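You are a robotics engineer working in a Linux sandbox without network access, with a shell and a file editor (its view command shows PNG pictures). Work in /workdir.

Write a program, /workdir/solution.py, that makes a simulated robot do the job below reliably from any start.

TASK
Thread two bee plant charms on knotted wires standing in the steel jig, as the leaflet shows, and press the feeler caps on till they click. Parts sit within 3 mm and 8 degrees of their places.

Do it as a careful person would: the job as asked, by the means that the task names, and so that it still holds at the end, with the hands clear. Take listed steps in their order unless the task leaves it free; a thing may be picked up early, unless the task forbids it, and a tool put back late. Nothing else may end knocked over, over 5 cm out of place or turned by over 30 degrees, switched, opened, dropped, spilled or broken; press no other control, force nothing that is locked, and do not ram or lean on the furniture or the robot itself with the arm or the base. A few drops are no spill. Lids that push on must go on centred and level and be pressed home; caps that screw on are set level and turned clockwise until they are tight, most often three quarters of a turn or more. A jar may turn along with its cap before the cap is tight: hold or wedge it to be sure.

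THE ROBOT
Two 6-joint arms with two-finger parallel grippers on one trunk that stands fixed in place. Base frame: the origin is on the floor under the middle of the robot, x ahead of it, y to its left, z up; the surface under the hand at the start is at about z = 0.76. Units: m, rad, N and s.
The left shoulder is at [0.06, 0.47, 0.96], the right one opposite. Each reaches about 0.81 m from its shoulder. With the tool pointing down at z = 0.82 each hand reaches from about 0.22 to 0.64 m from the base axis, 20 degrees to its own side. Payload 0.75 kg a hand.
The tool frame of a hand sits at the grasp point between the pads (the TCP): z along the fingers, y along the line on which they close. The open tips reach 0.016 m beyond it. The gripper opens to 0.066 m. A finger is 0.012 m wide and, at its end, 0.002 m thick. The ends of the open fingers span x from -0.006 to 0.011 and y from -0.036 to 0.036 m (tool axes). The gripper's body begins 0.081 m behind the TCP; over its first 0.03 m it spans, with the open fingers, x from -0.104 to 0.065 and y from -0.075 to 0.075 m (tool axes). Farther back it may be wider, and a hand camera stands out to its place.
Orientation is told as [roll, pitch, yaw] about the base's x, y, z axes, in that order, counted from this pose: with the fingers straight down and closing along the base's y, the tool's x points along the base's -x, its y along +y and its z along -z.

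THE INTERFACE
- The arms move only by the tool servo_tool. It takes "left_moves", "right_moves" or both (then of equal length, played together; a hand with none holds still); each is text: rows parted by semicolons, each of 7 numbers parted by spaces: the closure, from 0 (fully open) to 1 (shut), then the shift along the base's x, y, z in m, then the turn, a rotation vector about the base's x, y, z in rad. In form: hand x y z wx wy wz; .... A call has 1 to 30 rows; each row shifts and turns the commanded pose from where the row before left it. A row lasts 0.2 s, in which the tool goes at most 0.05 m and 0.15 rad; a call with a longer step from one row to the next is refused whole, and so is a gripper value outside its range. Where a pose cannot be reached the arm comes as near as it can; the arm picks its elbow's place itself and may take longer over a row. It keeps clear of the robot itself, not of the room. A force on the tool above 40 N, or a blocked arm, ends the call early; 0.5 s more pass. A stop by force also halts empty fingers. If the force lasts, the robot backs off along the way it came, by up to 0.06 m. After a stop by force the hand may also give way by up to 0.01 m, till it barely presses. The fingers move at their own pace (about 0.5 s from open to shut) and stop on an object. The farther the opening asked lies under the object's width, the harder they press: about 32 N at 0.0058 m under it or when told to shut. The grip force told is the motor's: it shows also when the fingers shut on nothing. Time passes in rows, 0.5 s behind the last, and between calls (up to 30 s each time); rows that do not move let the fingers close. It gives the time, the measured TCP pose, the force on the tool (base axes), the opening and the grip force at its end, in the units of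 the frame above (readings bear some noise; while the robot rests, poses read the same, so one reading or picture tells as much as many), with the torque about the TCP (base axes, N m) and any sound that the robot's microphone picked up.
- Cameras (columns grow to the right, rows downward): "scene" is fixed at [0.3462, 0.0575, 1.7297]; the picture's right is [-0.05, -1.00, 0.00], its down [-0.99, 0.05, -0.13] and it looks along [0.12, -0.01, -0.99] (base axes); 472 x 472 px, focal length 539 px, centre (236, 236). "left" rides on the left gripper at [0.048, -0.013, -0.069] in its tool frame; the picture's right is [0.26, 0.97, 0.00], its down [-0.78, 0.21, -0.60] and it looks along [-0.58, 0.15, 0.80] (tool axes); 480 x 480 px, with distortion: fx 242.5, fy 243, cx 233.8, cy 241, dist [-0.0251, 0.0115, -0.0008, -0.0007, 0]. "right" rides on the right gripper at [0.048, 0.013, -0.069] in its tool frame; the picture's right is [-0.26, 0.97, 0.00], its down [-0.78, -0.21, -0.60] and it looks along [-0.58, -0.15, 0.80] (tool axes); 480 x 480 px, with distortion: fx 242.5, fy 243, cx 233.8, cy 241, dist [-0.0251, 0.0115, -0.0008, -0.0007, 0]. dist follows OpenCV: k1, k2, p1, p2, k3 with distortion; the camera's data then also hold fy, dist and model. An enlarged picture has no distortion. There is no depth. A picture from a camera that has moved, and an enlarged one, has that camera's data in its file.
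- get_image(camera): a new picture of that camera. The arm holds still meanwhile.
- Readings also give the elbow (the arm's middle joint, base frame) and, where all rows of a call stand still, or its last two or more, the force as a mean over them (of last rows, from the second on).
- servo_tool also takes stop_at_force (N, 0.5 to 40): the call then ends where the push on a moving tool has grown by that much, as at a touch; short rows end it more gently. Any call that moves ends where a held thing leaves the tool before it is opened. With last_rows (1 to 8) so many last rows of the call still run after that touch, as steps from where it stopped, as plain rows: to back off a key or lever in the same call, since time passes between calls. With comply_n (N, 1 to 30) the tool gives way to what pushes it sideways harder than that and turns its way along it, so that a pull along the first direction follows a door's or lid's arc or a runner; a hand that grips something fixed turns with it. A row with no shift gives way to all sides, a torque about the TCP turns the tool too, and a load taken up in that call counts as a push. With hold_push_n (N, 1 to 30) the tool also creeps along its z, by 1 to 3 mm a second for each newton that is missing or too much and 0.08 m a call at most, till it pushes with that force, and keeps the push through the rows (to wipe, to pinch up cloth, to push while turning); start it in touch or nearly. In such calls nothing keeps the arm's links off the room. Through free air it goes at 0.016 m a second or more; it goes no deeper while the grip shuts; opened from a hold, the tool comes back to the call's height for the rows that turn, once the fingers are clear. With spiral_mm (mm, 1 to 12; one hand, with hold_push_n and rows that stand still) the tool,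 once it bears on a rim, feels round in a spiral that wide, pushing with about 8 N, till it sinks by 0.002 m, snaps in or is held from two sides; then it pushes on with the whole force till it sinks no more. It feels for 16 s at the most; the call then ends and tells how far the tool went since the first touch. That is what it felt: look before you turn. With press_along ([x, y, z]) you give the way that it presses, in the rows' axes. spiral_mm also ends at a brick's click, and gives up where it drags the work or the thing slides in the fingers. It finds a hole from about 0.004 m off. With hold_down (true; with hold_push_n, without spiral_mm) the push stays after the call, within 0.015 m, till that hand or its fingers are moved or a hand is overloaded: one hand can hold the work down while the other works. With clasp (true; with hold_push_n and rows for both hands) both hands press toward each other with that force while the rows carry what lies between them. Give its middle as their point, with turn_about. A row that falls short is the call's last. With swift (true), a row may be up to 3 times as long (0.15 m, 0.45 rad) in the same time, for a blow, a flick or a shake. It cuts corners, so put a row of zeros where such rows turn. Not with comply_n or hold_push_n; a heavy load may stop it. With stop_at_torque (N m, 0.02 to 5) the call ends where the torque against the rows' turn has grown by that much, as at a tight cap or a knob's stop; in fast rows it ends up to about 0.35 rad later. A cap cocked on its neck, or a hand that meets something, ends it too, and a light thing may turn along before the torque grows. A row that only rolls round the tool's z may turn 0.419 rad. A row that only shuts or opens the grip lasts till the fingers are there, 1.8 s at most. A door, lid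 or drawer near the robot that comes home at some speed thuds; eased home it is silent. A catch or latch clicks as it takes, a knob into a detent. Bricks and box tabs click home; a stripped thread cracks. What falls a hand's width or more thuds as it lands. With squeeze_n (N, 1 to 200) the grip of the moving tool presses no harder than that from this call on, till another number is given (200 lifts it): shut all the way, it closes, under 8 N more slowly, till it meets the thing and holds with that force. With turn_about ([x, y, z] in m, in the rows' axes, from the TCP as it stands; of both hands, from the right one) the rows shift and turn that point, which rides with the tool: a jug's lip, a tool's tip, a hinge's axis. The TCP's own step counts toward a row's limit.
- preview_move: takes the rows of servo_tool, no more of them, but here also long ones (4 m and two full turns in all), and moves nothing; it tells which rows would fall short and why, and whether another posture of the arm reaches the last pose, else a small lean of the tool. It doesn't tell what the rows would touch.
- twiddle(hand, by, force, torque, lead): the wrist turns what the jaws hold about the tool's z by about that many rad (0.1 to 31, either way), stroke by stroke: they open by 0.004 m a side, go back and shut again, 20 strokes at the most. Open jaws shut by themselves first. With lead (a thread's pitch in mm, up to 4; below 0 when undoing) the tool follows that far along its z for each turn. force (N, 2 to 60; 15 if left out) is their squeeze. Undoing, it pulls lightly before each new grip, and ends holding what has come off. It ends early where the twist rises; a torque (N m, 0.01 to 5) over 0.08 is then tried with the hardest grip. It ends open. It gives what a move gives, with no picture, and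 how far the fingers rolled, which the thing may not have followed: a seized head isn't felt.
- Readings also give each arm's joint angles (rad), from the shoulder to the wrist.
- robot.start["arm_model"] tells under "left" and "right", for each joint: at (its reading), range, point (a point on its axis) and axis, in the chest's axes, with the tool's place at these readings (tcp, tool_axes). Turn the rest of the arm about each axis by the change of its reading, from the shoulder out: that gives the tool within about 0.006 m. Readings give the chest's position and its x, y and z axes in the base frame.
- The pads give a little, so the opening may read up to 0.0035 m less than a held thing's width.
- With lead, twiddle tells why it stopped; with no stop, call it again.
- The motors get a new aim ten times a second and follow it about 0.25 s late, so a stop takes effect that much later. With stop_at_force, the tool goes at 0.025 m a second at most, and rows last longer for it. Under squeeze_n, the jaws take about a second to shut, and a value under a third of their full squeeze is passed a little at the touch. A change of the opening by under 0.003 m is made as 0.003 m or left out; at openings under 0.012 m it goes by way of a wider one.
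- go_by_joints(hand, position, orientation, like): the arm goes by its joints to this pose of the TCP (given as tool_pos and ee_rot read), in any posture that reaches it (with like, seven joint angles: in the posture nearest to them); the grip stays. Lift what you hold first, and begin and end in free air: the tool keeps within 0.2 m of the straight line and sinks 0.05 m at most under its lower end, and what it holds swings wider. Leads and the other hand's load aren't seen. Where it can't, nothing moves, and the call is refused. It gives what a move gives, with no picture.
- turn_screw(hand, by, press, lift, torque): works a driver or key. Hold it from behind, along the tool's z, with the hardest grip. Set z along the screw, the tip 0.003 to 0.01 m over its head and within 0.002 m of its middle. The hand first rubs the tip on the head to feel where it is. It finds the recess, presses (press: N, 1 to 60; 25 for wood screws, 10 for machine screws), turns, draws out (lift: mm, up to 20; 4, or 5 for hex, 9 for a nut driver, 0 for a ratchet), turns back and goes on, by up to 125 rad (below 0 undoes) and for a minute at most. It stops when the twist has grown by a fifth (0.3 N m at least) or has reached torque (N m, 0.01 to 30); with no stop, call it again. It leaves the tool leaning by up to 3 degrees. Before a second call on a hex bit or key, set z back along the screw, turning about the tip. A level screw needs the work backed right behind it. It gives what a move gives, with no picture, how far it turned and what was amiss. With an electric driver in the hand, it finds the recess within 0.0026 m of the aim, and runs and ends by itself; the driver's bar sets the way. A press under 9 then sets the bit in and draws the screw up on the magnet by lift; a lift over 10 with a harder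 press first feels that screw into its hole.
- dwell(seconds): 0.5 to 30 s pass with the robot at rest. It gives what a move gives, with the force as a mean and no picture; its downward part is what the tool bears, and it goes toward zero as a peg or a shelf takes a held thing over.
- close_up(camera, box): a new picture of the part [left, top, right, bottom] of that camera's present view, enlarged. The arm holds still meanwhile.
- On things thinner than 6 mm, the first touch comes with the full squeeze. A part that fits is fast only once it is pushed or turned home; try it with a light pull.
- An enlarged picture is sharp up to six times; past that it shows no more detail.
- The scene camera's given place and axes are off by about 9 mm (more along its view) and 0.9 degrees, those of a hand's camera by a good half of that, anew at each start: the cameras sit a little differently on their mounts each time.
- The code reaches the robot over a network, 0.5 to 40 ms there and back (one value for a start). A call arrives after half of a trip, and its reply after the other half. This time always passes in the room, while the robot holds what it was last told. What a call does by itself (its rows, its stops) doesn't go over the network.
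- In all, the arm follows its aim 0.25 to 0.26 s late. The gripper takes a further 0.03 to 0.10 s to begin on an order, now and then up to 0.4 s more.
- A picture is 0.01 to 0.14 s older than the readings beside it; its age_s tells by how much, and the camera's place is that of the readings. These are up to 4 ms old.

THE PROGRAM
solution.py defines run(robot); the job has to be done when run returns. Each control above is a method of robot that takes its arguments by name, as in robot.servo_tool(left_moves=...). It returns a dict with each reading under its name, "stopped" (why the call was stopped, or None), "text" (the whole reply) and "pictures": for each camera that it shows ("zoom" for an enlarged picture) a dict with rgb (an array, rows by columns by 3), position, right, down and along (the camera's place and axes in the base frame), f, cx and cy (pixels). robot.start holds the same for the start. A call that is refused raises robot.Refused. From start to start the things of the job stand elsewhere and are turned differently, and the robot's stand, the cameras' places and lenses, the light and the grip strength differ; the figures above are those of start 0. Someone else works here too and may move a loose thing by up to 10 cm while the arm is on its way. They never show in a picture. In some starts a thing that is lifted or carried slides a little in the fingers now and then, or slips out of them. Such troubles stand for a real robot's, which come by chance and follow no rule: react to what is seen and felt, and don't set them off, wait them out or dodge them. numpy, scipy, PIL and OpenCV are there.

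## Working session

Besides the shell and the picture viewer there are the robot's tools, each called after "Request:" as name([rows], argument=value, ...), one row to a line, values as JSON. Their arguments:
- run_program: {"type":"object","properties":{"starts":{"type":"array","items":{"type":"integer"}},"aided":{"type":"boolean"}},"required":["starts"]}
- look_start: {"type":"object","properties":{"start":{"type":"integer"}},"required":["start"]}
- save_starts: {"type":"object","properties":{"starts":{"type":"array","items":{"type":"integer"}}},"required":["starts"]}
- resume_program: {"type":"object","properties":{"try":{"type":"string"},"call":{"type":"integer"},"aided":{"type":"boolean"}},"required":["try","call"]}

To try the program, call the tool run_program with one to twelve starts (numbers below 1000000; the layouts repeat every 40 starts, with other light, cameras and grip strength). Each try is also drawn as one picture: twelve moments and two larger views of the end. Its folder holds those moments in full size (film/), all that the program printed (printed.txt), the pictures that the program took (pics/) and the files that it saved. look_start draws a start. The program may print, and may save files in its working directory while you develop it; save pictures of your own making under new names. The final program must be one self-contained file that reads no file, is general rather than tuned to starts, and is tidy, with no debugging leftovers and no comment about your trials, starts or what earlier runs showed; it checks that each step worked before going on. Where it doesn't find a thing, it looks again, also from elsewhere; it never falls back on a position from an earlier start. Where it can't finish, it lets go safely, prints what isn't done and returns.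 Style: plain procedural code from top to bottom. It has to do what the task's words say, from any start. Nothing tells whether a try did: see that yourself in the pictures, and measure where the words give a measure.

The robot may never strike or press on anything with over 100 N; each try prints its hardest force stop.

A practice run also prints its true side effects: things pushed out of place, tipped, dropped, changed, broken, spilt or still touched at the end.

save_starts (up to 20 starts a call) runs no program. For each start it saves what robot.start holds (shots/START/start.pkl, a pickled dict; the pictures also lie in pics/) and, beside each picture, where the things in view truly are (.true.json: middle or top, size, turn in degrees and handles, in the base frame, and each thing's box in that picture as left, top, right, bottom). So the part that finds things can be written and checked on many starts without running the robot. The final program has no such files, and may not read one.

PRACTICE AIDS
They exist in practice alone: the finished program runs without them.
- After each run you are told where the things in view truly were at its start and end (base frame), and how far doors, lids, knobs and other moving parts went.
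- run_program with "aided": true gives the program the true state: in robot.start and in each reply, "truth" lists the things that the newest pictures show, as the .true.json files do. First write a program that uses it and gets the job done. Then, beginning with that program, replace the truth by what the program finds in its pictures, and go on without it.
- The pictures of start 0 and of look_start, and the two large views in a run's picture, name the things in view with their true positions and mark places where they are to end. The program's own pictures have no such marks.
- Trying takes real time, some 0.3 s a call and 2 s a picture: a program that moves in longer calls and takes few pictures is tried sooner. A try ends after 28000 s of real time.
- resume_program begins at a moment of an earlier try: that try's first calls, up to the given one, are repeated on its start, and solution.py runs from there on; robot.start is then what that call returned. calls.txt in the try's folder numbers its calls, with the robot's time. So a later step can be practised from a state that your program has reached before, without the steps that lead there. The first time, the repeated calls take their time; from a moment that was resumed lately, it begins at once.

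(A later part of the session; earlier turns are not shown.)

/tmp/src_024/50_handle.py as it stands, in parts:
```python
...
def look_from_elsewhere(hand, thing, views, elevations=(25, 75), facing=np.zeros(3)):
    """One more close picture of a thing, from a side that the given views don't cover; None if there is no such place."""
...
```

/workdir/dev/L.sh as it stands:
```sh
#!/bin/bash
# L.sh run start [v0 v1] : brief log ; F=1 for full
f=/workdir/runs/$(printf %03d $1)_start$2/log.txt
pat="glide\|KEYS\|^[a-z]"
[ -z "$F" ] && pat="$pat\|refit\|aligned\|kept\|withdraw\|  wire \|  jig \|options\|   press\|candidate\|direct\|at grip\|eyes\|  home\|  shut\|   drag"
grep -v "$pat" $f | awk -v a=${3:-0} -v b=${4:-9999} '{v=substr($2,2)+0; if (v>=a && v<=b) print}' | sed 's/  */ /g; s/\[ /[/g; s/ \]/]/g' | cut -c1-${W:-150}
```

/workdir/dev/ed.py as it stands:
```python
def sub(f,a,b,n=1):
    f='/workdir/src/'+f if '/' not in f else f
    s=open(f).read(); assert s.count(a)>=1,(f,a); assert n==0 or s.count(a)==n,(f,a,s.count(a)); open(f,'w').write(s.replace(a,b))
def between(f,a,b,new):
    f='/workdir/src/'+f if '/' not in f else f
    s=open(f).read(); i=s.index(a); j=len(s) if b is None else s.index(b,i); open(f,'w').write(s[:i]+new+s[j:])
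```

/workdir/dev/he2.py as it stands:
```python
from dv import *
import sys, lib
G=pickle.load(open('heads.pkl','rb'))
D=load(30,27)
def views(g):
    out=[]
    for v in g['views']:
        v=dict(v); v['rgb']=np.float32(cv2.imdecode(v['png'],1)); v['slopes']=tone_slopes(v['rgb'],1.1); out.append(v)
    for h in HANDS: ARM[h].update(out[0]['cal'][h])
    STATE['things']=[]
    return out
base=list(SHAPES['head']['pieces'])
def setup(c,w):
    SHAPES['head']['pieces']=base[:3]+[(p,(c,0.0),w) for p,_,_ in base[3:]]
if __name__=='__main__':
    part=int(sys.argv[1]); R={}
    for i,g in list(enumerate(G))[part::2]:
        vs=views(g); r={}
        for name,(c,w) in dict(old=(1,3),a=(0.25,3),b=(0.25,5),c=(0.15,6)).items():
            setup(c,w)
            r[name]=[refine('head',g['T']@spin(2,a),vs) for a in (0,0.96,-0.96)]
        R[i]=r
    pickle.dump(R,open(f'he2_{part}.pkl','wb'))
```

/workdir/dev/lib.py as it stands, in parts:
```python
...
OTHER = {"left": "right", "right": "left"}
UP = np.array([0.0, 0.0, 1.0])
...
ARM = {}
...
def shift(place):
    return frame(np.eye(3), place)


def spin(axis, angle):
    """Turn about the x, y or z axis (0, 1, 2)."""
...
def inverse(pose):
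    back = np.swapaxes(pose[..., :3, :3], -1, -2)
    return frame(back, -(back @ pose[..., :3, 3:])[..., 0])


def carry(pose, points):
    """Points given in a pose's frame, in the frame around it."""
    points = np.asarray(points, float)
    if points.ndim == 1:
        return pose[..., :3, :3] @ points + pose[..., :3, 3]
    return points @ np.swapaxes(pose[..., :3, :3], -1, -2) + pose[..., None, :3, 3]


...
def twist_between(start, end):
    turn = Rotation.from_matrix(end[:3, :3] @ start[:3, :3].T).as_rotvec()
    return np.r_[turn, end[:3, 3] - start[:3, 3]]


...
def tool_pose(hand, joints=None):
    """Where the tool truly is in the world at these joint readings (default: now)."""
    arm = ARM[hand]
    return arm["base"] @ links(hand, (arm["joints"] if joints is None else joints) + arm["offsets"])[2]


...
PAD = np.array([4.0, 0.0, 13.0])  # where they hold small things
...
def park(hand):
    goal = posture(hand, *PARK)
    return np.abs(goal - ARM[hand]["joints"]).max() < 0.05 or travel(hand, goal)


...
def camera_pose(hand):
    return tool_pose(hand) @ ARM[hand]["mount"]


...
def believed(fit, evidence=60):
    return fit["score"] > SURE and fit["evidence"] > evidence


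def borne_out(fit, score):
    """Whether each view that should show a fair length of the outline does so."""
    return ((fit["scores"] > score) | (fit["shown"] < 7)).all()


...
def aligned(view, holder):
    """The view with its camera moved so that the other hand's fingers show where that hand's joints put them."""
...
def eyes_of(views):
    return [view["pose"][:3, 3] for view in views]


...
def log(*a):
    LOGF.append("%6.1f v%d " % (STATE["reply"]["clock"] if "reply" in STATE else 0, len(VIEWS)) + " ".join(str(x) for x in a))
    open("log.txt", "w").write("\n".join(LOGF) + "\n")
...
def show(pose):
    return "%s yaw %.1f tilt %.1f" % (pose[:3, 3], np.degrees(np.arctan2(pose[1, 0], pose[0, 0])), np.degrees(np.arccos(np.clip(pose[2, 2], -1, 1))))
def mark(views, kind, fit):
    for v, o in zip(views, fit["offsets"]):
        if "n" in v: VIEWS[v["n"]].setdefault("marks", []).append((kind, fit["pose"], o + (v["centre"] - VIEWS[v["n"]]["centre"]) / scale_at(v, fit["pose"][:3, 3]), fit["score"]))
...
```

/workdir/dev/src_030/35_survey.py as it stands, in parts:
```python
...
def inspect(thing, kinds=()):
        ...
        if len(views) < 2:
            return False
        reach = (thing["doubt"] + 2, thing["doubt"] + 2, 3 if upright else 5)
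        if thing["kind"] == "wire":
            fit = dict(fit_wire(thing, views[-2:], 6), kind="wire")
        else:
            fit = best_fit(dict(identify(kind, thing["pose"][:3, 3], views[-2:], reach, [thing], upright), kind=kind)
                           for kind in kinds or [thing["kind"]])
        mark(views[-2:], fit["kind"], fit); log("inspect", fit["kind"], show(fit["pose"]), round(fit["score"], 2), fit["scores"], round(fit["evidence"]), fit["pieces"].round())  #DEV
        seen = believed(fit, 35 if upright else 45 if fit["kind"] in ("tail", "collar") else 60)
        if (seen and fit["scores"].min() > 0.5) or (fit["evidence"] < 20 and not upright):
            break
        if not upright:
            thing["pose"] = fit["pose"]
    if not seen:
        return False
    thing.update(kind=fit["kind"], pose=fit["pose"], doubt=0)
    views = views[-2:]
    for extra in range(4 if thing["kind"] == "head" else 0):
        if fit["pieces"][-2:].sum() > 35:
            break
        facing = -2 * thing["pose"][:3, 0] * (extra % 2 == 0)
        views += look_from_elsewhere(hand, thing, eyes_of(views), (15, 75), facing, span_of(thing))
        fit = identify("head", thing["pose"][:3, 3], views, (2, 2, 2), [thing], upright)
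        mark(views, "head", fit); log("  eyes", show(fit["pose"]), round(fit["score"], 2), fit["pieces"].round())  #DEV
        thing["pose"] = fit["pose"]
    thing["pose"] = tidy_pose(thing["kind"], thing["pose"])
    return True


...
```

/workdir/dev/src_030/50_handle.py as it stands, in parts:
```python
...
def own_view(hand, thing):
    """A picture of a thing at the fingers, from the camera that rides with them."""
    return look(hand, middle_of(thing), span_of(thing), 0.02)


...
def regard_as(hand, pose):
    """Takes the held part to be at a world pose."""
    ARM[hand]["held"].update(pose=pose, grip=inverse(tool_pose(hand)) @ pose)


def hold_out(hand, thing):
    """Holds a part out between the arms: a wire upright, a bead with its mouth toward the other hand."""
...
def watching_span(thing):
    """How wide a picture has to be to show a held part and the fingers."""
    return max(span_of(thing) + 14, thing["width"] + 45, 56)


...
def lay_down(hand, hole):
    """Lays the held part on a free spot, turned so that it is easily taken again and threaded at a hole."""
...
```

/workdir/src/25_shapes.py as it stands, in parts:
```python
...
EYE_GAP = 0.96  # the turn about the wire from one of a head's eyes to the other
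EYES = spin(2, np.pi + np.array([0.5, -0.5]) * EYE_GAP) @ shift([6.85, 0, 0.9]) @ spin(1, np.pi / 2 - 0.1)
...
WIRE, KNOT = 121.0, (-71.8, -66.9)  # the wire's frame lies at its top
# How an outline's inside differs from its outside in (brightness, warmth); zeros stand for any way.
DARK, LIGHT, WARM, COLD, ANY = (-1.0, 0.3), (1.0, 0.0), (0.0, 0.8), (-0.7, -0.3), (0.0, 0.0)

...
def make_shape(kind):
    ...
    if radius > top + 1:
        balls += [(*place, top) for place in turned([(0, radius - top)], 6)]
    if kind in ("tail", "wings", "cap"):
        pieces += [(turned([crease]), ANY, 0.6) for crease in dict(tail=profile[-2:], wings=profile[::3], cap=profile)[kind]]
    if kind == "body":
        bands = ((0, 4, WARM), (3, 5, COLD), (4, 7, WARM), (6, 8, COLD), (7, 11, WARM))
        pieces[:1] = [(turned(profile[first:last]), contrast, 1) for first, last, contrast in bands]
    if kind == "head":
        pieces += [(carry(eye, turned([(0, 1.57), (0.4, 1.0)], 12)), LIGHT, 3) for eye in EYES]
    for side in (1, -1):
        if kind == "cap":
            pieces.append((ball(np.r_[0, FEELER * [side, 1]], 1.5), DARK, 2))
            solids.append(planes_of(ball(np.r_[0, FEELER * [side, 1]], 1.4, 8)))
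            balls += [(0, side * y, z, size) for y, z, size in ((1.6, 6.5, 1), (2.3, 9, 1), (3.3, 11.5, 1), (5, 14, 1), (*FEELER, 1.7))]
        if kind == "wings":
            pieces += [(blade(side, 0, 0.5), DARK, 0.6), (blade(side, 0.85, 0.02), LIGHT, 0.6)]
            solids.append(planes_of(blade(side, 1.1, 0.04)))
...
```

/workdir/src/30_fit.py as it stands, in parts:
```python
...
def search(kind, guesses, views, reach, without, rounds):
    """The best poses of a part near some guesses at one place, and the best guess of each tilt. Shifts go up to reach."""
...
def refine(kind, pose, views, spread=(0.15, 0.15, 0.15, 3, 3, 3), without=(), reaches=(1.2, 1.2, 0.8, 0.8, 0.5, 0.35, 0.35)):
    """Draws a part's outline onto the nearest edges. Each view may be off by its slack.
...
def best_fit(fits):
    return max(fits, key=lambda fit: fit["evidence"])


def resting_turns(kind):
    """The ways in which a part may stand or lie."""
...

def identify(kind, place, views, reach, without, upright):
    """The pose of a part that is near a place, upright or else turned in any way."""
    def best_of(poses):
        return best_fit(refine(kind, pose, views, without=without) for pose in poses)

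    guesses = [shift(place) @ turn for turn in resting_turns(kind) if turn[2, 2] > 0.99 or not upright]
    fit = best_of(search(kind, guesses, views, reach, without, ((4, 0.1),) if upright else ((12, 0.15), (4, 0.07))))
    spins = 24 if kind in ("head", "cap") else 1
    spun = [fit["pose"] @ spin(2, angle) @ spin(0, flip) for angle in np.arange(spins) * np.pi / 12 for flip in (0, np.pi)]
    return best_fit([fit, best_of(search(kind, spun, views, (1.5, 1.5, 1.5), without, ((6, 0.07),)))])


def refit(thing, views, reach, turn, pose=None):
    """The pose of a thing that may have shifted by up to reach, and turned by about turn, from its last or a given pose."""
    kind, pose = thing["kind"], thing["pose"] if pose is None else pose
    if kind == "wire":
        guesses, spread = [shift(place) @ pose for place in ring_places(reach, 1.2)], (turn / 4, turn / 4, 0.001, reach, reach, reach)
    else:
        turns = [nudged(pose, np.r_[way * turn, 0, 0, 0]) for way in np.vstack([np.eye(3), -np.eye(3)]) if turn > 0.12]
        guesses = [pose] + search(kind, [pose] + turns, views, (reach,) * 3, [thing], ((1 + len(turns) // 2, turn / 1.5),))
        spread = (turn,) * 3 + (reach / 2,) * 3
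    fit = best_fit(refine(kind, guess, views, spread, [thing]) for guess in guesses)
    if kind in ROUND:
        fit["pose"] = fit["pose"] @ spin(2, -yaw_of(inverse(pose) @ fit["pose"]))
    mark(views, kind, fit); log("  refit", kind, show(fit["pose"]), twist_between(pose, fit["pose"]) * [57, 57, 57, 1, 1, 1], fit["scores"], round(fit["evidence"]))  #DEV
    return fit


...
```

```bash
cd /workdir/dev; python - <<'E'
from ed import *
sub('25_shapes.py','''# How an outline's inside differs from its outside in (brightness, warmth); zeros stand for any way.
DARK, LIGHT, WARM, COLD, ANY = (-1.0, 0.3), (1.0, 0.0), (0.0, 0.8), (-0.7, -0.3), (0.0, 0.0)''','''# How an outline's inside differs from its outside in (brightness, warmth). Small numbers ask for
# a strong edge, and zeros stand for any way.
DARK, LIGHT, WHITE, WARM, COLD, ANY = (-1.0, 0.3), (1.0, 0.0), (0.45, 0.0), (0.0, 0.8), (-0.7, -0.3), (0.0, 0.0)''')
sub('25_shapes.py','12)), LIGHT, 3) for eye in EYES]','12)), WHITE, 3) for eye in EYES]')
between('30_fit.py','def identify(','def refit(','''def respun(kind, fit, views, without, flips, bias=0):
    """A fit, or one that is better by a bias with the part turned about its own axis or end for end.

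    One eye of a head is easily taken for the other. The lead of the result is its evidence over that.
    """
    def fitted(poses):
        return best_fit(refine(kind, pose, views, without=without) for pose in poses)

    def mistaken(fit):
        return fitted(fit["pose"] @ spin(2, [EYE_GAP, -EYE_GAP]))

    spins = np.arange(24 if kind in ("head", "cap") else 1) * np.pi / 12
    spun = [fit["pose"] @ spin(2, angle) @ spin(0, flip) for angle in spins for flip in flips]
    other = fitted(search(kind, spun, views, (1.5, 1.5, 1.5), without, ((6, 0.07),)))
    if kind == "head":
        other = best_fit([other, mistaken(other), mistaken(fit)])
    fit = other if other["evidence"] > fit["evidence"] + bias else fit
    return dict(fit, lead=fit["evidence"] - mistaken(fit)["evidence"] if kind == "head" else np.inf)


def identify(kind, place, views, reach, without, upright):
    """The pose of a part that is near a place, upright or else turned in any way."""
    guesses = [shift(place) @ turn for turn in resting_turns(kind) if turn[2, 2] > 0.99 or not upright]
    guesses = search(kind, guesses, views, reach, without, ((4, 0.1),) if upright else ((12, 0.15), (4, 0.07)))
    fit = best_fit(refine(kind, guess, views, without=without) for guess in guesses)
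    return respun(kind, fit, views, without, (0,) if upright and kind == "head" else (0, np.pi))


''')
sub('35_survey.py','''    for extra in range(4 if thing["kind"] == "head" else 0):
        if fit["pieces"][-2:].sum() > 35:
            break
        facing''','''    for extra in range(4 if thing["kind"] == "head" else 0):
        if fit["lead"] > 15 and fit["eyes"] > 8:
            break
        facing''')
sub('35_survey.py','''round(fit["score"], 2), fit["pieces"].round())  #DEV
        thing["pose"] = fit["pose"]''','''round(fit["score"], 2), fit["pieces"].round(), round(fit["eyes"]), round(fit["lead"]))  #DEV
        thing["pose"] = fit["pose"]''')
sub('35_survey.py','''round(fit["evidence"]), fit["pieces"].round())  #DEV
        seen''','''round(fit["evidence"]), fit["pieces"].round(), np.round([fit["eyes"], fit.get("lead", 0)]))  #DEV
        seen''')
E
grep -n "study" -A3 ../runs/030_start31/log.txt | head -0; grep -n "studied" ../runs/030_start*/log.txt | wc -l; for s in 20 21 22 23 24 25 26 27 28 29 30 31; do grep -A40 "===== head" ../runs/030_start$s/log.txt | grep -c studied; done | tr '\n' ' '
```

```text
190
2 2 2 2 1 2 2 2 2 2 2 0 
```

```bash
cd /workdir/dev; python - <<'E'
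from ed import *
between('50_handle.py','def study(','def lay_down(','''def look_across(hand, thing, views, facing):
    """One more picture of a held part from the other hand, from another side than the views so far."""
    elevations = (-20, 35) if thing["kind"] == "wire" else (-30, 75)
    eyes = [camera_pose(hand)[:3, 3], carry(tool_pose(hand), -100 * UP)] + eyes_of(views)
    return [aligned(view, hand) for view in look_from_elsewhere(OTHER[hand], thing, eyes, elevations, facing, watching_span(thing))]


def study(hand, thing):
    """Finds exactly how a part sits in the fingers, with the cameras of both hands. False if that stays in doubt."""
    kind, views = thing["kind"], []
    if not (park(OTHER[hand]) and hold_out(hand, thing) and ARM[hand]["held"]):
        return False
    for _ in range(2):
        views += look_across(hand, thing, views, -2 * thing["pose"][:3, 2] * (kind != "wire"))
    views.append(own_view(hand, thing))
    if not ARM[hand]["held"]:
        return False
    pivot, fit = tool_pose(hand) @ shift(PAD), refit(thing, views, 3, 0.25)
    for pitch in np.radians([25, -25, 50, -50, 75, -75, 100, -100]):
        if not (believed(fit, 40) and borne_out(fit, 0.5)):
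            swung = refit(thing, views, 3, 0.25, pivot @ spin(1, pitch) @ inverse(pivot) @ thing["pose"])
            fit = swung if swung["evidence"] > 1.05 * fit["evidence"] + 2 else fit
    for extra in range(3 if kind == "head" else 0):
        views += look_across(hand, thing, views, -3 * fit["pose"][:3, 0]) if extra else []
        fit = respun(kind, refine(kind, fit["pose"], views, without=[thing]), views, [thing], (0, np.pi), 12)
        mark(views, kind, fit); log("  respun", show(fit["pose"]), fit["pieces"].round(), round(fit["eyes"]), round(fit["lead"]))  #DEV
        if fit["lead"] > 12:
            break
    log("  studied", show(fit["pose"]), twist_between(thing["grip"], inverse(tool_pose(hand)) @ fit["pose"]) * [57, 57, 57, 1, 1, 1], fit["scores"], round(fit["evidence"]), fit["pieces"].round())  #DEV
    if believed(fit, 40) and ARM[hand]["held"]:
        regard_as(hand, fit["pose"])
    return believed(fit, 40) and len(views) > 1 and ARM[hand]["held"] is thing


''')
E
cd ..; ./build.sh; cd dev; cat > he8.py <<'E'
from he2 import *
import time, lib
lib.log=lambda *a:None; lib.mark=lambda *a:None
part=int(sys.argv[1])
for i,g in list(enumerate(G))[part::2]:
    if g['T'][2,3]<100: continue
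    vs=views(g); t=time.time()
    f0=refine('head',g['first'],vs); f=respun('head',f0,vs,[],(0,np.pi),12)
    tw=twist_between(np.eye(4),inverse(f0['pose'])@f['pose'])
    print(i,g['run'],g['st'],g['ns'],round(f0['evidence']),round(f['evidence']),round(f['eyes']),round(f['lead']),np.degrees(tw[:3]).round(),round(time.time()-t,1),flush=True)
E
(python he8.py 0 >o1.txt & python he8.py 1 > o2.txt; wait); cat o1.txt o2.txt | sort -n
```

```text
6 29 0 (291, 292, 293) 68 68 0 0 [0. 0. 0.] 0.8
7 29 0 (310, 311, 312) 140 140 19 57 [0. 0. 0.] 0.8
22 29 11 (248, 249, 250) 119 119 14 39 [0. 0. 0.] 0.8
23 29 11 (261, 262, 263) 126 126 13 20 [0. 0. 0.] 0.7
31 29 12 (235, 236, 237) 132 132 19 33 [0. 0. 0.] 0.8
32 29 12 (248, 249, 250) 97 97 2 18 [0. 0. 0.] 0.8
60 29 2 (232, 233, 234) 89 89 2 11 [0. 0. 0.] 0.8
61 29 2 (246, 247, 248) 71 71 8 26 [0. 0. 0.] 0.7
64 29 2 (255, 256, 257) 98 111 12 13 [ -0.   0. 134.] 0.7
69 29 4 (54, 55, 56) 121 121 14 12 [0. 0. 0.] 0.7
71 29 4 (195, 196, 197) 93 93 12 26 [0. 0. 0.] 0.8
72 29 4 (209, 210, 211) 89 89 0 -8 [0. 0. 0.] 0.7
75 29 4 (218, 219, 220) 91 91 0 12 [0. 0. 0.] 0.8
79 29 4 (227, 228, 229) 83 83 0 1 [0. 0. 0.] 0.7
94 29 6 (253, 254, 255) 85 85 0 -3 [0. 0. 0.] 0.7
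95 29 6 (267, 268, 269) 72 92 5 21 [  -2.   -7. -124.] 0.7
98 29 6 (276, 277, 278) 150 150 25 39 [0. 0. 0.] 0.7
109 29 7 (263, 264, 265) 146 146 27 72 [0. 0. 0.] 0.7
110 29 7 (277, 278, 279) 118 118 14 22 [0. 0. 0.] 0.7
118 29 8 (218, 219, 220) 83 83 0 1 [0. 0. 0.] 0.7
120 29 8 (225, 226, 227) 94 94 0 8 [0. 0. 0.] 0.7
125 29 8 (235, 236, 237) 89 89 0 7 [0. 0. 0.] 0.7
128 29 8 (243, 244, 245) 84 107 16 18 [ -50. -173.   -0.] 0.7
133 29 8 (253, 254, 255) 87 87 0 8 [0. 0. 0.] 0.7
134 29 8 (266, 267, 268) 119 119 14 33 [0. 0. 0.] 0.7
139 29 9 (60, 61, 62) 79 93 0 0 [ 0.  0. 53.] 0.7
145 29 9 (410, 411, 412) 78 78 0 -1 [0. 0. 0.] 0.7
148 29 9 (418, 419, 420) 78 92 0 6 [-0.  0. 59.] 0.7
151 29 9 (426, 427, 428) 82 82 0 -1 [0. 0. 0.] 0.7
154 29 9 (434, 435, 436) 90 90 6 -4 [0. 0. 0.] 0.7
155 29 9 (453, 454, 455) 118 118 14 8 [0. 0. 0.] 0.7
159 30 20 (187, 188, 189) 87 87 0 2 [0. 0. 0.] 0.7
160 30 20 (206, 207, 208) 99 99 2 11 [0. 0. 0.] 0.7
164 30 21 (184, 185, 186) 141 141 23 27 [0. 0. 0.] 0.7
165 30 21 (197, 198, 199) 176 176 29 47 [0. 0. 0.] 0.7
171 30 22 (42, 43, 44) 127 127 10 43 [0. 0. 0.] 0.7
179 30 22 (273, 274, 275) 83 83 0 3 [0. 0. 0.] 0.7
180 30 22 (293, 294, 295) 123 123 12 31 [0. 0. 0.] 0.7
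190 30 23 (228, 229, 230) 87 87 0 2 [0. 0. 0.] 0.7
191 30 23 (241, 242, 243) 112 112 14 33 [0. 0. 0.] 0.7
199 30 24 (246, 247, 248) 150 150 24 32 [0. 0. 0.] 0.7
200 30 24 (260, 261, 262) 92 92 0 -2 [0. 0. 0.] 0.7
205 30 24 (270, 271, 272) 93 93 0 6 [0. 0. 0.] 0.7
213 30 25 (236, 237, 238) 138 138 20 55 [0. 0. 0.] 0.7
214 30 25 (249, 250, 251) 138 138 12 17 [0. 0. 0.] 0.7
218 30 26 (191, 192, 193) 108 108 10 27 [0. 0. 0.] 0.7
219 30 26 (204, 205, 206) 91 91 0 1 [0. 0. 0.] 0.7
223 30 26 (213, 214, 215) 91 91 0 3 [0. 0. 0.] 0.7
235 30 27 (102, 103, 104) 157 157 42 71 [0. 0. 0.] 0.7
237 30 27 (248, 249, 250) 105 105 13 6 [0. 0. 0.] 0.7
238 30 27 (289, 290, 291) 141 141 23 -1 [0. 0. 0.] 0.7
241 30 28 (194, 195, 196) 135 135 19 40 [0. 0. 0.] 0.7
242 30 28 (207, 208, 209) 131 131 27 27 [0. 0. 0.] 0.7
245 30 28 (215, 216, 217) 124 124 13 38 [0. 0. 0.] 0.7
248 30 29 (224, 225, 226) 121 121 14 24 [0. 0. 0.] 0.7
249 30 29 (243, 244, 245) 141 141 22 44 [0. 0. 0.] 0.7
261 30 30 (233, 234, 235) 128 128 12 11 [0. 0. 0.] 0.7
262 30 30 (246, 247, 248) 92 92 -1 10 [0. 0. 0.] 0.7
265 30 30 (254, 255, 256) 138 138 12 44 [0. 0. 0.] 0.8
279 30 31 (239, 240, 241) 109 144 23 34 [-0. -0. 55.] 0.7
282 30 31 (279, 280, 281) 114 114 3 10 [0. 0. 0.] 0.7
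286 30 31 (288, 289, 290) 107 107 12 -5 [0. 0. 0.] 0.7
```

```bash
cd /workdir/dev; cat > he9.py <<'E'
from he2 import *
import time, lib
lib.log=lambda *a:None; lib.mark=lambda *a:None
part=int(sys.argv[1])
for i,g in list(enumerate(G))[part::2]:
    if g['T'][2,3]>100 or g['run']<30: continue
    vs=views(g); t=time.time()
    f=identify('head',g['T'][:3,3],vs,(2,2,2),[],False); P=f['pose']
    print(i,g['run'],g['st'],g['ns'],P[:3,3].round(),'x',P[:3,0].round(1),'z',P[:3,2].round(1),round(f['evidence']),round(f['eyes']),round(f['lead']),'SURE' if f['lead']>15 and f['eyes']>8 else '',flush=True)
E
(python he9.py 0 >o1.txt & python he9.py 1 > o2.txt; wait); cat o1.txt o2.txt | sort -n | sed 's/  */ /g'
```

```text
156 30 20 (22, 23) [131. -36. 6.] x [ 0.4 -0.9 -0. ] z [-0. -0. 1.] 105 15 22 SURE
157 30 20 (22, 23, 24) [131. -36. 6.] x [ 0.4 -0.9 0. ] z [-0. 0. 1.] 175 29 53 SURE
158 30 20 (27, 28) [ -59. -197. 16.] x [-0.6 0.8 0.3] z [ 0.1 -0.3 0.9] 110 14 39 SURE
161 30 21 (22, 23) [ -76. -240. 7.] x [-0.4 -0.9 0. ] z [-0. 0. 1.] 136 26 23 SURE
162 30 21 (26, 27) [-14. -90. 17.] x [-0.5 0.8 -0. ] z [0. 0. 1.] 110 17 8 
163 30 21 (26, 27, 28) [-14. -90. 17.] x [-0.5 0.8 0. ] z [0. 0. 1.] 202 44 38 SURE
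166 30 22 (24, 25) [ -82. -130. 16.] x [-0.9 -0.5 0.1] z [ 0. -0.1 -1. ] 72 0 8 
167 30 22 (24, 25, 26) [ -82. -130. 16.] x [ 0.6 0.8 -0.1] z [-0.1 0.2 1. ] 85 2 18 
168 30 22 (24, 25, 26, 27) [ -82. -130. 16.] x [0.5 0.9 0.1] z [-0.3 0. 1. ] 203 32 59 SURE
169 30 22 (32, 33) [70. 33. 16.] x [-0.5 0.9 0. ] z [ 0. -0. 1.] 95 14 33 SURE
170 30 22 (32, 33, 34) [70. 33. 16.] x [-0.5 0.9 0. ] z [ 0. -0. 1.] 184 42 58 SURE
172 30 22 (45, 46) [ -85. -268. 6.] x [1. 0. 0.] z [-0. 0. 1.] 135 26 45 SURE
173 30 22 (113, 114) [ -81. -130. 16.] x [-0.2 -1. 0.2] z [ 0.2 -0.2 -1. ] 70 0 11 
174 30 22 (113, 114, 115) [ -81. -130. 16.] x [0.3 0.9 0.1] z [-0.4 -0. 0.9] 111 8 26 SURE
175 30 22 (113, 114, 115, 116) [ -81. -130. 16.] x [ 0.4 0.9 -0.1] z [ 0.3 -0.2 -0.9] 155 28 27 SURE
176 30 22 (113, 114, 115, 116, 117) [ -81. -130. 16.] x [0.4 0.9 0.1] z [-0.4 -0. 0.9] 278 57 86 SURE
177 30 22 (118, 119) [ -85. -268. 6.] x [1. 0. 0.] z [-0. -0. 1.] 108 16 28 SURE
178 30 22 (118, 119, 120) [ -85. -268. 6.] x [1. 0. 0.] z [-0. -0. 1.] 194 41 62 SURE
181 30 23 (16, 17) [-121. 32. 7.] x [-0.7 0.7 -0. ] z [-0. 0. 1.] 89 3 9 
182 30 23 (16, 17, 18) [-121. 32. 7.] x [-0.7 0.7 0. ] z [0. 0. 1.] 165 23 34 SURE
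183 30 23 (27, 28) [ -20. -178. 16.] x [-0.3 1. -0. ] z [0. 0. 1.] 101 7 25 
184 30 23 (27, 28, 29) [ -20. -178. 16.] x [-0.3 1. 0. ] z [ 0. -0. 1.] 197 34 53 SURE
185 30 23 (56, 57) [-102. 44. 6.] x [-0.8 0.6 -0. ] z [-0. 0. 1.] 81 0 1 
186 30 23 (56, 57, 58) [-102. 44. 6.] x [-0.8 0.6 -0. ] z [-0. 0. 1.] 112 0 2 
187 30 23 (56, 57, 58, 59) [-102. 44. 6.] x [-0.8 0.7 -0. ] z [-0. 0. 1.] 183 19 17 SURE
188 30 23 (56, 57, 58, 59, 60) [-102. 44. 6.] x [-0.8 0.7 -0. ] z [-0. -0. 1.] 251 33 53 SURE
189 30 23 (61, 62) [ -18. -177. 16.] x [-0.3 1. 0. ] z [-0. -0. 1.] 158 29 46 SURE
192 30 24 (26, 27) [ 63. -125. 16.] x [0.7 0.7 0. ] z [ 0. -0. 1.] 139 21 41 SURE
193 30 24 (36, 37) [20. 84. 16.] x [-0.7 -0.7 -0. ] z [-0. -0. 1.] 78 0 6 
194 30 24 (36, 37, 38) [21. 84. 16.] x [-1. 0.2 0. ] z [ 0. -0. 1.] 127 14 21 SURE
195 30 24 (36, 37, 38, 39) [21. 84. 16.] x [-1. 0.2 -0. ] z [-0. 0. 1.] 184 17 34 SURE
196 30 24 (74, 75) [ 65. -127. 17.] x [ 0.7 0.7 -0. ] z [-0. 0. 1.] 120 14 33 SURE
197 30 24 (76, 77) [22. 84. 16.] x [-1. 0.2 0. ] z [ 0. -0. 1.] 85 6 11 
198 30 24 (76, 77, 78) [22. 84. 16.] x [-1. 0.2 0. ] z [ 0. -0. 1.] 152 19 33 SURE
201 30 24 (263, 264) [-88. 236. 6.] x [-1. 0. 0.3] z [-0.3 0.1 -0.9] 83 0 6 
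202 30 24 (263, 264, 265) [-88. 236. 6.] x [-0.5 0.8 0.3] z [-0.3 0.2 -0.9] 106 0 13 
203 30 24 (263, 264, 265, 266) [-88. 236. 6.] x [ 1. -0.1 0. ] z [-0. 0. 1.] 188 17 37 SURE
204 30 24 (263, 264, 265, 266, 267) [-88. 236. 6.] x [ 1. -0.1 0. ] z [-0. 0. 1.] 281 45 65 SURE
206 30 25 (15, 16) [-94. -60. 6.] x [ 1. -0.2 -0. ] z [0. 0. 1.] 113 15 20 SURE
207 30 25 (29, 30) [-71. 185. 17.] x [-0.8 0.5 -0. ] z [-0. 0. 1.] 114 20 22 SURE
208 30 25 (70, 71) [-92. -64. 7.] x [ 0.9 -0.4 -0. ] z [ 0. -0. 1.] 90 14 22 SURE
209 30 25 (70, 71, 72) [-91. -64. 6.] x [ 0.9 -0.4 0. ] z [-0. 0. 1.] 155 27 49 SURE
210 30 25 (73, 74) [-67. 185. 17.] x [-0.8 0.6 0. ] z [ 0. -0. 1.] 139 28 37 SURE
211 30 25 (230, 231) [-113. -61. 6.] x [ 1. -0.3 0. ] z [-0. 0. 1.] 141 27 29 SURE
212 30 25 (232, 233) [-68. 184. 17.] x [-0.8 0.6 0. ] z [ 0. -0. 1.] 138 28 56 SURE
215 30 26 (18, 19) [-108. 54. 6.] x [-0.8 -0.6 0. ] z [0. 0. 1.] 142 28 40 SURE
216 30 26 (32, 33) [-58. -15. 16.] x [-0.4 -0.9 0. ] z [ 0. -0. 1.] 91 5 12 
217 30 26 (32, 33, 34) [-58. -15. 16.] x [-0.5 -0.9 0. ] z [0. 0. 1.] 168 26 38 SURE
220 30 26 (207, 208) [ -69. -257. 7.] x [-0.5 -0.7 0.5] z [-0.1 -0.5 -0.8] 80 0 11 
221 30 26 (207, 208, 209) [ -69. -257. 7.] x [ 0.8 0.6 -0. ] z [0. 0. 1.] 110 0 20 
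222 30 26 (207, 208, 209, 210) [ -69. -257. 7.] x [ 0.8 0.6 -0. ] z [0. 0. 1.] 181 20 39 SURE
224 30 27 (20, 21) [-120. 191. 7.] x [-0.3 -0.9 0. ] z [0. 0. 1.] 135 27 31 SURE
225 30 27 (32, 33) [82. 98. 17.] x [-0.3 1. 0.1] z [ 0.3 -0. 1. ] 87 0 14 
226 30 27 (32, 33, 34) [82. 98. 17.] x [-0.3 0.9 -0. ] z [0. 0. 1.] 131 14 39 SURE
227 30 27 (32, 33, 34, 35) [82. 98. 17.] x [-0.3 1. 0.1] z [ 0.3 -0. 1. ] 181 14 50 SURE
228 30 27 (60, 61) [-116. 193. 6.] x [-0.2 -1. 0. ] z [ 0. -0. 1.] 120 14 32 SURE
229 30 27 (62, 63) [82. 98. 17.] x [-0.3 0.9 0.1] z [0.3 0. 1. ] 78 0 10 
230 30 27 (64, 65) [82. 98. 16.] x [ 0.9 -0.2 -0.3] z [ 0.3 -0. 1. ] 64 0 8 
231 30 27 (64, 65, 66) [82. 98. 16.] x [-0.3 1. 0.1] z [0.3 0. 1. ] 101 2 11 
232 30 27 (64, 65, 66, 67) [82. 98. 16.] x [-0.3 1. 0.1] z [ 0.3 -0. 1. ] 132 2 13 
233 30 27 (64, 65, 66, 67, 68) [82. 97. 16.] x [-0.3 1. 0.1] z [0.3 0. 1. ] 181 2 19 
234 30 27 (73, 74) [96. 98. 7.] x [ 0.9 -0. -0.4] z [ 0.1 -1. 0.2] 114 28 5 
236 30 27 (105, 106) [-70. 262. 7.] x [ 0.4 0.8 -0.4] z [ 0.9 -0.4 0.2] 134 27 33 SURE
239 30 28 (16, 17) [-98. 78. 6.] x [-0.9 -0.3 0. ] z [0. 0. 1.] 125 27 19 SURE
240 30 28 (26, 27) [ 29. -168. 16.] x [0.8 0.6 0. ] z [-0. -0. 1.] 134 18 46 SURE
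243 30 28 (210, 211) [-68. 254. 7.] x [-0.6 0.8 -0. ] z [0. 0. 1.] 90 0 10 
244 30 28 (210, 211, 212) [-68. 254. 7.] x [-0.7 0.7 0. ] z [0. 0. 1.] 161 18 44 SURE
246 30 29 (22, 23) [-117. 161. 7.] x [ 0.4 -0.9 0. ] z [0. 0. 1.] 120 20 34 SURE
247 30 29 (30, 31) [-60. -25. 16.] x [ 0.9 -0.4 -0. ] z [0. 0. 1.] 145 28 36 SURE
250 30 30 (18, 19) [-117. 23. 6.] x [-0.9 -0.4 0. ] z [ 0. -0. 1.] 121 14 36 SURE
251 30 30 (26, 27) [ -92. -160. 7.] x [-0.9 -0.3 0. ] z [-0. -0. -1.] 79 1 4 
252 30 30 (26, 27, 28) [ -92. -160. 7.] x [-0.9 -0.5 0. ] z [-0. -0. -1.] 109 1 3 
253 30 30 (26, 27, 28, 29) [ -92. -160. 7.] x [ 0.7 0.7 -0. ] z [ 0. -0. 1.] 184 19 49 SURE
254 30 30 (222, 223) [-138. 26. 6.] x [1. 0.3 0. ] z [ 0. 0. -1.] 89 0 10 
255 30 30 (222, 223, 224) [-138. 25. 6.] x [ 0.8 -0.6 0.2] z [ 0.2 0. -1. ] 106 0 11 
256 30 30 (222, 223, 224, 225) [-138. 26. 6.] x [-1. -0.3 -0. ] z [-0. -0. 1.] 169 17 15 
257 30 30 (222, 223, 224, 225, 226) [-138. 26. 6.] x [-1. -0.3 0. ] z [ 0. -0. 1.] 235 31 45 SURE
258 30 30 (227, 228) [-131. -159. 6.] x [-1. -0.1 0.3] z [-0.3 -0. -1. ] 79 0 9 
259 30 30 (227, 228, 229) [-132. -159. 7.] x [ 0.7 0.7 -0. ] z [ 0. -0. 1.] 123 10 44 SURE
260 30 30 (227, 228, 229, 230) [-131. -159. 7.] x [0.7 0.7 0. ] z [-0. -0. 1.] 215 37 73 SURE
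263 30 30 (249, 250) [-111. -256. 6.] x [ 1. 0.1 -0. ] z [0. 0. 1.] 85 0 18 
264 30 30 (249, 250, 251) [-111. -256. 7.] x [1. 0.2 0. ] z [-0. 0. 1.] 182 28 43 SURE
266 30 31 (20, 21) [ 95. 119. 7.] x [-0.5 -0.9 -0.1] z [-0.3 0.1 0.9] 88 14 16 SURE
267 30 31 (20, 21, 22) [ 95. 119. 7.] x [ 0.1 -0.9 0.4] z [ 1. 0.1 -0.1] 137 14 37 SURE
268 30 31 (20, 21, 22, 23) [ 95. 119. 7.] x [-0.5 -0.9 -0.1] z [-0.2 0.2 -1. ] 149 24 27 SURE
269 30 31 (20, 21, 22, 23, 24) [ 95. 119. 7.] x [ 0.1 -0.9 0.4] z [ 1. 0.1 -0.1] 224 28 67 SURE
270 30 31 (31, 32) [ 94. -235. 6.] x [-0.8 0.5 0. ] z [ 0. -0. 1.] 100 14 18 SURE
271 30 31 (31, 32, 33) [ 94. -235. 6.] x [-0.9 0.5 0. ] z [ 0. -0. 1.] 170 33 40 SURE
272 30 31 (46, 47) [104. 136. 7.] x [ 0.2 -0.9 0.3] z [ 1. 0.2 -0.1] 95 13 27 SURE
273 30 31 (48, 49) [104. 135. 7.] x [ 0.2 -0.9 0.4] z [ 1. 0.1 -0.2] 118 17 45 SURE
274 30 31 (50, 51) [ 127. -218. 7.] x [-0.9 0.5 0. ] z [ 0. -0. 1.] 107 14 19 SURE
275 30 31 (50, 51, 52) [ 127. -218. 6.] x [-0.9 0.5 0. ] z [ 0. -0. 1.] 170 29 38 SURE
276 30 31 (231, 232) [ 92. 117. 7.] x [-0. -0.9 0.4] z [ 1. -0.1 -0.1] 106 14 40 SURE
277 30 31 (233, 234) [ 82. -240. 7.] x [-0.8 0.5 -0.2] z [-0.3 -0.2 0.9] 83 14 20 SURE
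278 30 31 (233, 234, 235) [ 82. -240. 6.] x [-0.8 0.5 0. ] z [ 0. -0. 1.] 158 29 22 SURE
280 30 31 (273, 274) [108. 148. 7.] x [ 0.1 -0.9 0.3] z [ 1. 0. -0.2] 82 0 17 
281 30 31 (273, 274, 275) [108. 148. 7.] x [ 0.1 -0.9 0.3] z [ 1. 0. -0.2] 160 19 50 SURE
283 30 31 (282, 283) [-110. 56. 7.] x [-0.1 -0.1 1. ] z [1. 0.1 0.1] 57 0 11 
284 30 31 (282, 283, 284) [-110. 56. 7.] x [ 0.2 -0.2 1. ] z [-1. -0.1 0.2] 98 0 14 
285 30 31 (282, 283, 284, 285) [-110. 56. 7.] x [-0.9 -0.2 0.4] z [ 0.1 -1. -0.1] 176 14 37 SURE
```

```bash
cd /workdir; sed -i 's/fit\["lead"\] > 15 and fit\["eyes"\] > 8/fit["lead"] > 15 and fit["eyes"] > 15/' src/35_survey.py; for s in 20 21 22 23 24 25 26 27 28 29 30 31; do echo "== $s"; grep -E "  in (True|False)" runs/030_start$s/log.txt | awk '{print}' | sed 's/  */ /g; s/\[ /[/g' | python -c "
import sys,re
for l in sys.stdin:
    m=re.search(r'in (\w+) \[(.*?)\]',l); p=[float(x) for x in m.group(2).split()]
    if m.group(1)=='False' or p[2]>=-2.8 or (p[0]**2+p[1]**2)**.5>=1.8: print(l.strip()[:120])
"; grep -E "LOST|fell short|no way|goal blocked" runs/030_start$s/log.txt | cut -c1-100; done
```

```text
== 20
1803.2 v196 in True [2.57 0.75 -0.69] [5.0, 2.2, 7.9]
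== 21
1550.8 v174 in False [-1.54 -1.64 -8.67] [5.9, 5.0, 0.2]
== 22
1660.1 v169 in True [0.25 1.24 -1.55] [2.4, 3.2, 5.7]
2135.4 v224 in True [-0.5 -0.98 -0.66] [5.9, -4.5, 4.5]
3007.7 v327 in True [1.28 1.23 -0.59] [4.1, 3.6, 6.7]
 259.6 v31 fell short right [ 0.57 -0.01  0.79  0.86  1.28 -1.34] [ 0.58 -0.04  0.86  0.85  1.24 -1.
1752.8 v180 fell short left [ 0.8   0.86  1.11  0.14  1.52 -0.28] [ 0.8   0.87  1.05  0.12  1.6  -0.
== 23
== 24
 647.9 v62 fell short left [ 0.94  0.72  0.6  -0.06  1.78  0.81] [ 0.94  0.7   0.66 -0.06  1.74  0.8
== 25
1086.3 v119 in True [0.3 -1.46 -1.04] [3.3, -4.3, 7.3]
1510.7 v169 in True [1.83 -2.04 -0.1 ] [2.7, -4.8, 6.1]
2915.6 v306 in False [0.77 -1.38 -4.05] [3.3, -1.0, 4.2]
2947.8 v312 in False [-0.18 -1.15 -3.89] [0.7, -0.2, 5.1]
2972.5 v318 in False [0.2 -0.5 -3.61] [-5.5, 2.3, 4.8]
2997.8 v324 in False [0.2 -1.26 -3.84] [0.5, -0.1, 5.0]
3023.7 v330 in False [0.9 -1.85 -3.94] [3.3, -1.1, 4.4]
3052.9 v336 in False [-0.29 -1.28 -3.63] [-0.4, 0.7, 5.4]
 278.1 v33 no way for left [13.5  10.65]
2683.3 v284 fell short left [ 1.01  0.97  0.69 -0.57  1.29  2.55] [ 1.01  0.94  0.76 -0.58  1.24  2.
== 26
2349.5 v256 in True [-0.63 0.45 -0.01] [0.9, -2.7, 5.0]
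2373.2 v262 in True [0.34 1.94 0.08] [0.7, -3.9, 6.0]
2404.5 v268 in True [-0.47 0.79 0. ] [1.5, -4.2, 5.4]
== 27
 756.0 v74 fell short left [ 0.94  0.7   1.65 -1.78  0.59  1.44] [ 0.94  0.67  1.64 -1.71  0.58  1.3
== 28
1328.2 v144 in True [0.72 -1.4 -0.27] [5.4, -4.7, 5.6]
== 29
383.5 v49 in False [0.98 -0.9 -5.12] [-1.8, 1.7, 1.2]
422.2 v55 in False [1.23 -1.09 -5.92] [0.4, -0.3, 1.9]
862.1 v104 in True [0.97 1.41 -1.33] [2.4, 0.3, 5.6]
1814.5 v202 in False [0.65 0.57 -5.09] [-0.8, 2.4, 2.2]
1839.6 v208 in False [0.86 0.94 -5.66] [-1.7, 2.8, 3.1]
1866.9 v214 in False [-0.53 -0.66 -2.06] [-0.4, 0.4, 1.7]
2037.0 v233 in True [-1.62 1.01 0.38] [6.4, -5.9, 4.7]
2178.6 v252 in True [1.35 0.06 -0.35] [2.3, 3.0, 6.3]
2668.9 v302 LOST cap 0.0
== 30
1360.2 v147 in True [1.25 1.3 -0.71] [1.2, 2.6, 5.1]
1379.2 v153 in True [0.67 1.5 -0.77] [2.1, 2.9, 5.3]
1907.0 v207 LOST wings 9.2
== 31
1569.1 v167 in True [-1.43 -0.23 -0.03] [4.9, -4.6, 5.0]
1545.6 v161 fell short left [ 0.73  0.84  0.82  0.51  1.12 -0.44] [ 0.74  0.81  0.89  0.51  1.06 -0.
```

```bash
cd /workdir; F=1 W=190 dev/L.sh 30 25 298 312; F=1 W=190 dev/L.sh 30 29 200 216
```

```text
2872.8 v298 aligned [-0.36 0.01 0.08] 0.86 76
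2881.1 v299 aligned [-0.04 0.02 -0.21] 0.52 24
2881.1 v300 refit cap [-98.57 -93.93 188.16] yaw 132.2 tilt 117.0 [-1.14 0.52 -0.19 -0.12 0.17 -0.39] [0.83 0.82 0.78] 160
2881.1 v300 studied [-98.57 -93.93 188.16] yaw 132.2 tilt 117.0 [0.56 -1.1 0.3 0.43 -0.03 0.09] [0.83 0.82 0.78] 160 [41. 14. 11. 16. 14. 7. 28. 30.]
2881.1 v300 direct 3.785392026121996
2881.1 v300 thread cap left 0 0 tool z [-0.41 -0.68 -0.6] x [-0.31 -0.52 0.8]
2902.6 v302 aligned [0.8 0.44 -0.87] 0.72 23
2902.6 v302 refit cap [11.03 30.42 164.61] yaw -0.4 tilt 1.3 [-0.87 0.18 0.34 0.05 -0.16 0.16] [0.8 0.82] 72
2902.6 v302 kept [0.8 0.82] 72 [-0.15 -0.11]
2902.6 v302 refit head [14.17 30.1 123.31] yaw -0.6 tilt 1.2 [-1.67 -0.55 -0.67 2.78 -1.26 1.09] [0.81 0.78] 43
2902.6 v302 wire [14.22 29.58 138.12] yaw -0.4 tilt 2.7 [0. 0.58] [0. 19.2] 6
2906.9 v304 aligned [0.9 0.36 -0.87] 0.51 16
2906.9 v304 refit cap [15.24 28.9 147.18] yaw -0.0 tilt 0.4 [-0.53 -0.27 0.36 0.1 -0.11 0.07] [0.76 0.77] 86
2906.9 v304 kept [0.75 0.77] 84 [-0.07 -0.15]
2906.9 v304 refit head [14.2 30.01 123.52] yaw -0.8 tilt 1.7 [-1.62 0.01 -0.88 0.07 -0.13 1.31] [0.83 0.79] 65
2906.9 v304 wire [14.17 29.7 138.07] yaw -0.4 tilt 2.3 [0.27 0.58] [0.4 19.6] 6
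2915.6 v306 aligned [0.69 0.17 -0.89] 0.46 14
2915.6 v306 refit cap [15.48 28.24 136.5] yaw -0.5 tilt 0.9 [-0.34 -0.33 0.21 0.1 -0.07 0.1] [0.76 0.74] 84
2915.6 v306 kept [0.77 0.74] 84 [-0.17 -0.12]
2915.6 v306 refit head [14.91 28.45 123.09] yaw -0.9 tilt 2.7 [-0.02 0.26 -1. 0.75 -1.6 0.88] [0.75 0.76] 43
2915.6 v306 wire [14.57 29.79 132.6] yaw -0.4 tilt 2.5 [0. 0.43] [0. 2.8] 1
2915.6 v306 in False [0.77 -1.38 -4.05] [3.3, -1.0, 4.2]
2926.4 v308 aligned [0.88 0.45 -0.94] 0.71 24
2926.4 v308 refit cap [15.45 28.18 159.48] yaw -1.0 tilt 1.4 [-0.83 0.06 0.09 0.08 -0.17 0.16] [0.8 0.84] 73
2926.4 v308 kept [0.8 0.84] 73 [-0.13 -0.13]
2926.4 v308 refit head [14.8 28.86 123.48] yaw -0.4 tilt 1.1 [-1.2 -0.78 -0.56 0.64 -1.19 1.27] [0.76 0.79] 65
2926.4 v308 wire [15.68 27.4 137.63] yaw -0.3 tilt 3.7 [0.31 0.57] [3.6 18.4] 6
2937.2 v310 aligned [0.83 0.35 -0.86] 0.55 18
2937.2 v310 refit cap [15.01 28.23 146.84] yaw -1.1 tilt 2.3 [-0.58 -0.25 -0.03 0.09 -0.14 0.06] [0.77 0.82] 89
2937.2 v310 kept [0.76 0.8] 87 [-0.07 -0.13]
2937.2 v310 refit head [14.89 28.76 123.44] yaw -0.5 tilt 1.5 [-2.07 -0.69 -0.68 0.14 -0.16 1.29] [0.83 0.81] 66
2937.2 v310 wire [15.31 27.92 137.46] yaw -0.3 tilt 3.4 [0.21 0.57] [0.4 18.] 6
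2947.8 v312 aligned [0.8 0.22 -1.05] 0.46 14
2947.8 v312 refit cap [15.11 27.18 136.69] yaw -1.6 tilt 2.8 [-0.27 -0.29 -0.05 0.13 -0.03 0.23] [0.77 0.78] 87
2947.8 v312 kept [0.76 0.79] 87 [-0.16 -0.1]
2947.8 v312 refit head [14.84 27.14 122.97] yaw -0.4 tilt 3.1 [-0.68 0.19 -0.66 0.01 -1.68 0.84] [0.79 0.81] 48
2947.8 v312 wire [14.98 28.13 132.52] yaw -0.3 tilt 3.4 [0. 0.4] [0. 3.2] 1
2947.8 v312 in False [-0.18 -1.15 -3.89] [0.7, -0.2, 5.1]
1808.3 v200 aligned [1.13 0.54 -0.54] 0.45 21
1808.3 v200 refit wings [11.84 33.01 145.42] yaw 179.9 tilt 1.8 [-0.05 1.68 -0.06 -0.03 0.02 0.03] [0.9 0.71] 192
1808.3 v200 kept [0.9 0.7] 191 [-0.09 0.47]
1808.3 v200 wire [11.73 32.46 136.4] yaw 0.0 tilt 1.9 [0.75 0.73] [46.8 50.8] 44
1814.5 v202 aligned [-5.25 -3.69 -2.63] 0.42 17
1814.5 v202 refit wings [12.14 33.09 134.29] yaw 179.6 tilt 5.6 [-0.09 5.59 -0.46 -0.22 0.05 0.08] [0.9 0.18] 111
1814.5 v202 kept [0.88 0.16] 105 [0.42 -0.01]
1814.5 v202 wire [12.59 32.37 137.85] yaw 0.1 tilt 2.5 [0.79 0.1] [35.6 36.] 11
1814.5 v202 in False [0.65 0.57 -5.09] [-0.8, 2.4, 2.2]
1824.3 v204 aligned [0.86 0.38 -0.78] 0.43 18
1824.3 v204 refit wings [12.94 33.88 154.46] yaw -179.8 tilt 2.0 [-0.1 1.7 -0.02 -0. 0.04 0.02] [0.88 0.72] 190
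1824.3 v204 kept [0.87 0.73] 189 [-0.08 0.36]
1824.3 v204 wire [12.03 32.1 136.13] yaw 0.0 tilt 2.3 [0.76 0.76] [46. 50.8] 46
1831.5 v206 aligned [1.16 0.55 -0.62] 0.42 18
1831.5 v206 refit wings [12.01 33.14 145.89] yaw 180.0 tilt 1.6 [-0.04 1.85 -0.03 -0.02 0.04 0.05] [0.9 0.71] 192
1831.5 v206 kept [0.89 0.7] 190 [-0.07 0.39]
1831.5 v206 wire [11.85 32.04 136.25] yaw 0.1 tilt 2.3 [0.78 0.73] [46.4 51.6] 46
1839.6 v208 aligned [-5.15 -3.65 -2.72] 0.44 20
1839.6 v208 refit wings [12.54 33.11 133.69] yaw 179.6 tilt 3.9 [-0.11 4.33 -0.57 -0.11 0.07 0.06] [0.9 0.19] 113
1839.6 v208 kept [0.89 0.17] 107 [0. 0.05]
1839.6 v208 wire [14.11 32.78 136.54] yaw 0.1 tilt 2.9 [0.75 0.17] [35.2 36.] 12
1839.6 v208 in False [0.86 0.94 -5.66] [-1.7, 2.8, 3.1]
1850.0 v210 aligned [1.13 0.59 -0.58] 0.38 12
1850.0 v210 refit wings [11.93 33.7 157.43] yaw -179.9 tilt 1.5 [-0.11 1.64 -0.04 -0.04 0.04 0.02] [0.86 0.73] 188
1850.0 v210 kept [0.86 0.74] 187 [-0.01 0.32]
1850.0 v210 wire [10.82 32.2 136.24] yaw 0.1 tilt 1.7 [0.74 0.73] [44.8 52.4] 44
1856.2 v212 aligned [1.21 0.54 -0.94] 0.44 19
1856.2 v212 refit wings [10.83 33.42 145.96] yaw 179.8 tilt 1.8 [-0.09 1.69 -0.18 -0.03 0.06 0.04] [0.9 0.69] 190
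1856.2 v212 kept [0.9 0.7] 190 [-0.08 0.44]
1856.2 v212 wire [11. 32.24 136.52] yaw 0.1 tilt 1.6 [0.77 0.73] [46.4 52.4] 46
1866.9 v214 aligned [-4.99 -3.65 -3.05] 0.38 9
1866.9 v214 refit wings [10.65 32.25 137.19] yaw 178.7 tilt 9.3 [-8.34 3.38 -1.02 -0.29 -1.4 2.71] [0.9 0.2] 115
1866.9 v214 kept [0.18 0.13] -52 [0.12 0.14]
1866.9 v214 SLID
1866.9 v214 wire [13.56 32.21 135.26] yaw 0.1 tilt 2.8 [0.85 0.18] [41.6 42.8] 18
1866.9 v214 in False [-0.53 -0.66 -2.06] [-0.4, 0.4, 1.7]
1877.4 v216 aligned [1.16 0.58 -0.88] 0.42 19
1877.4 v216 refit wings [11.33 32.19 160.71] yaw 179.7 tilt 9.4 [-0.15 -2.65 1.09 0.42 -0.03 -0.02] [0.9 0.75] 200
1877.4 v216 kept [0.9 0.68] 186 [-0.02 0.11]
1877.4 v216 wire [10.28 31.25 136.35] yaw 0.1 tilt 2.2 [0.75 0.74] [45.2 52.4] 45
```

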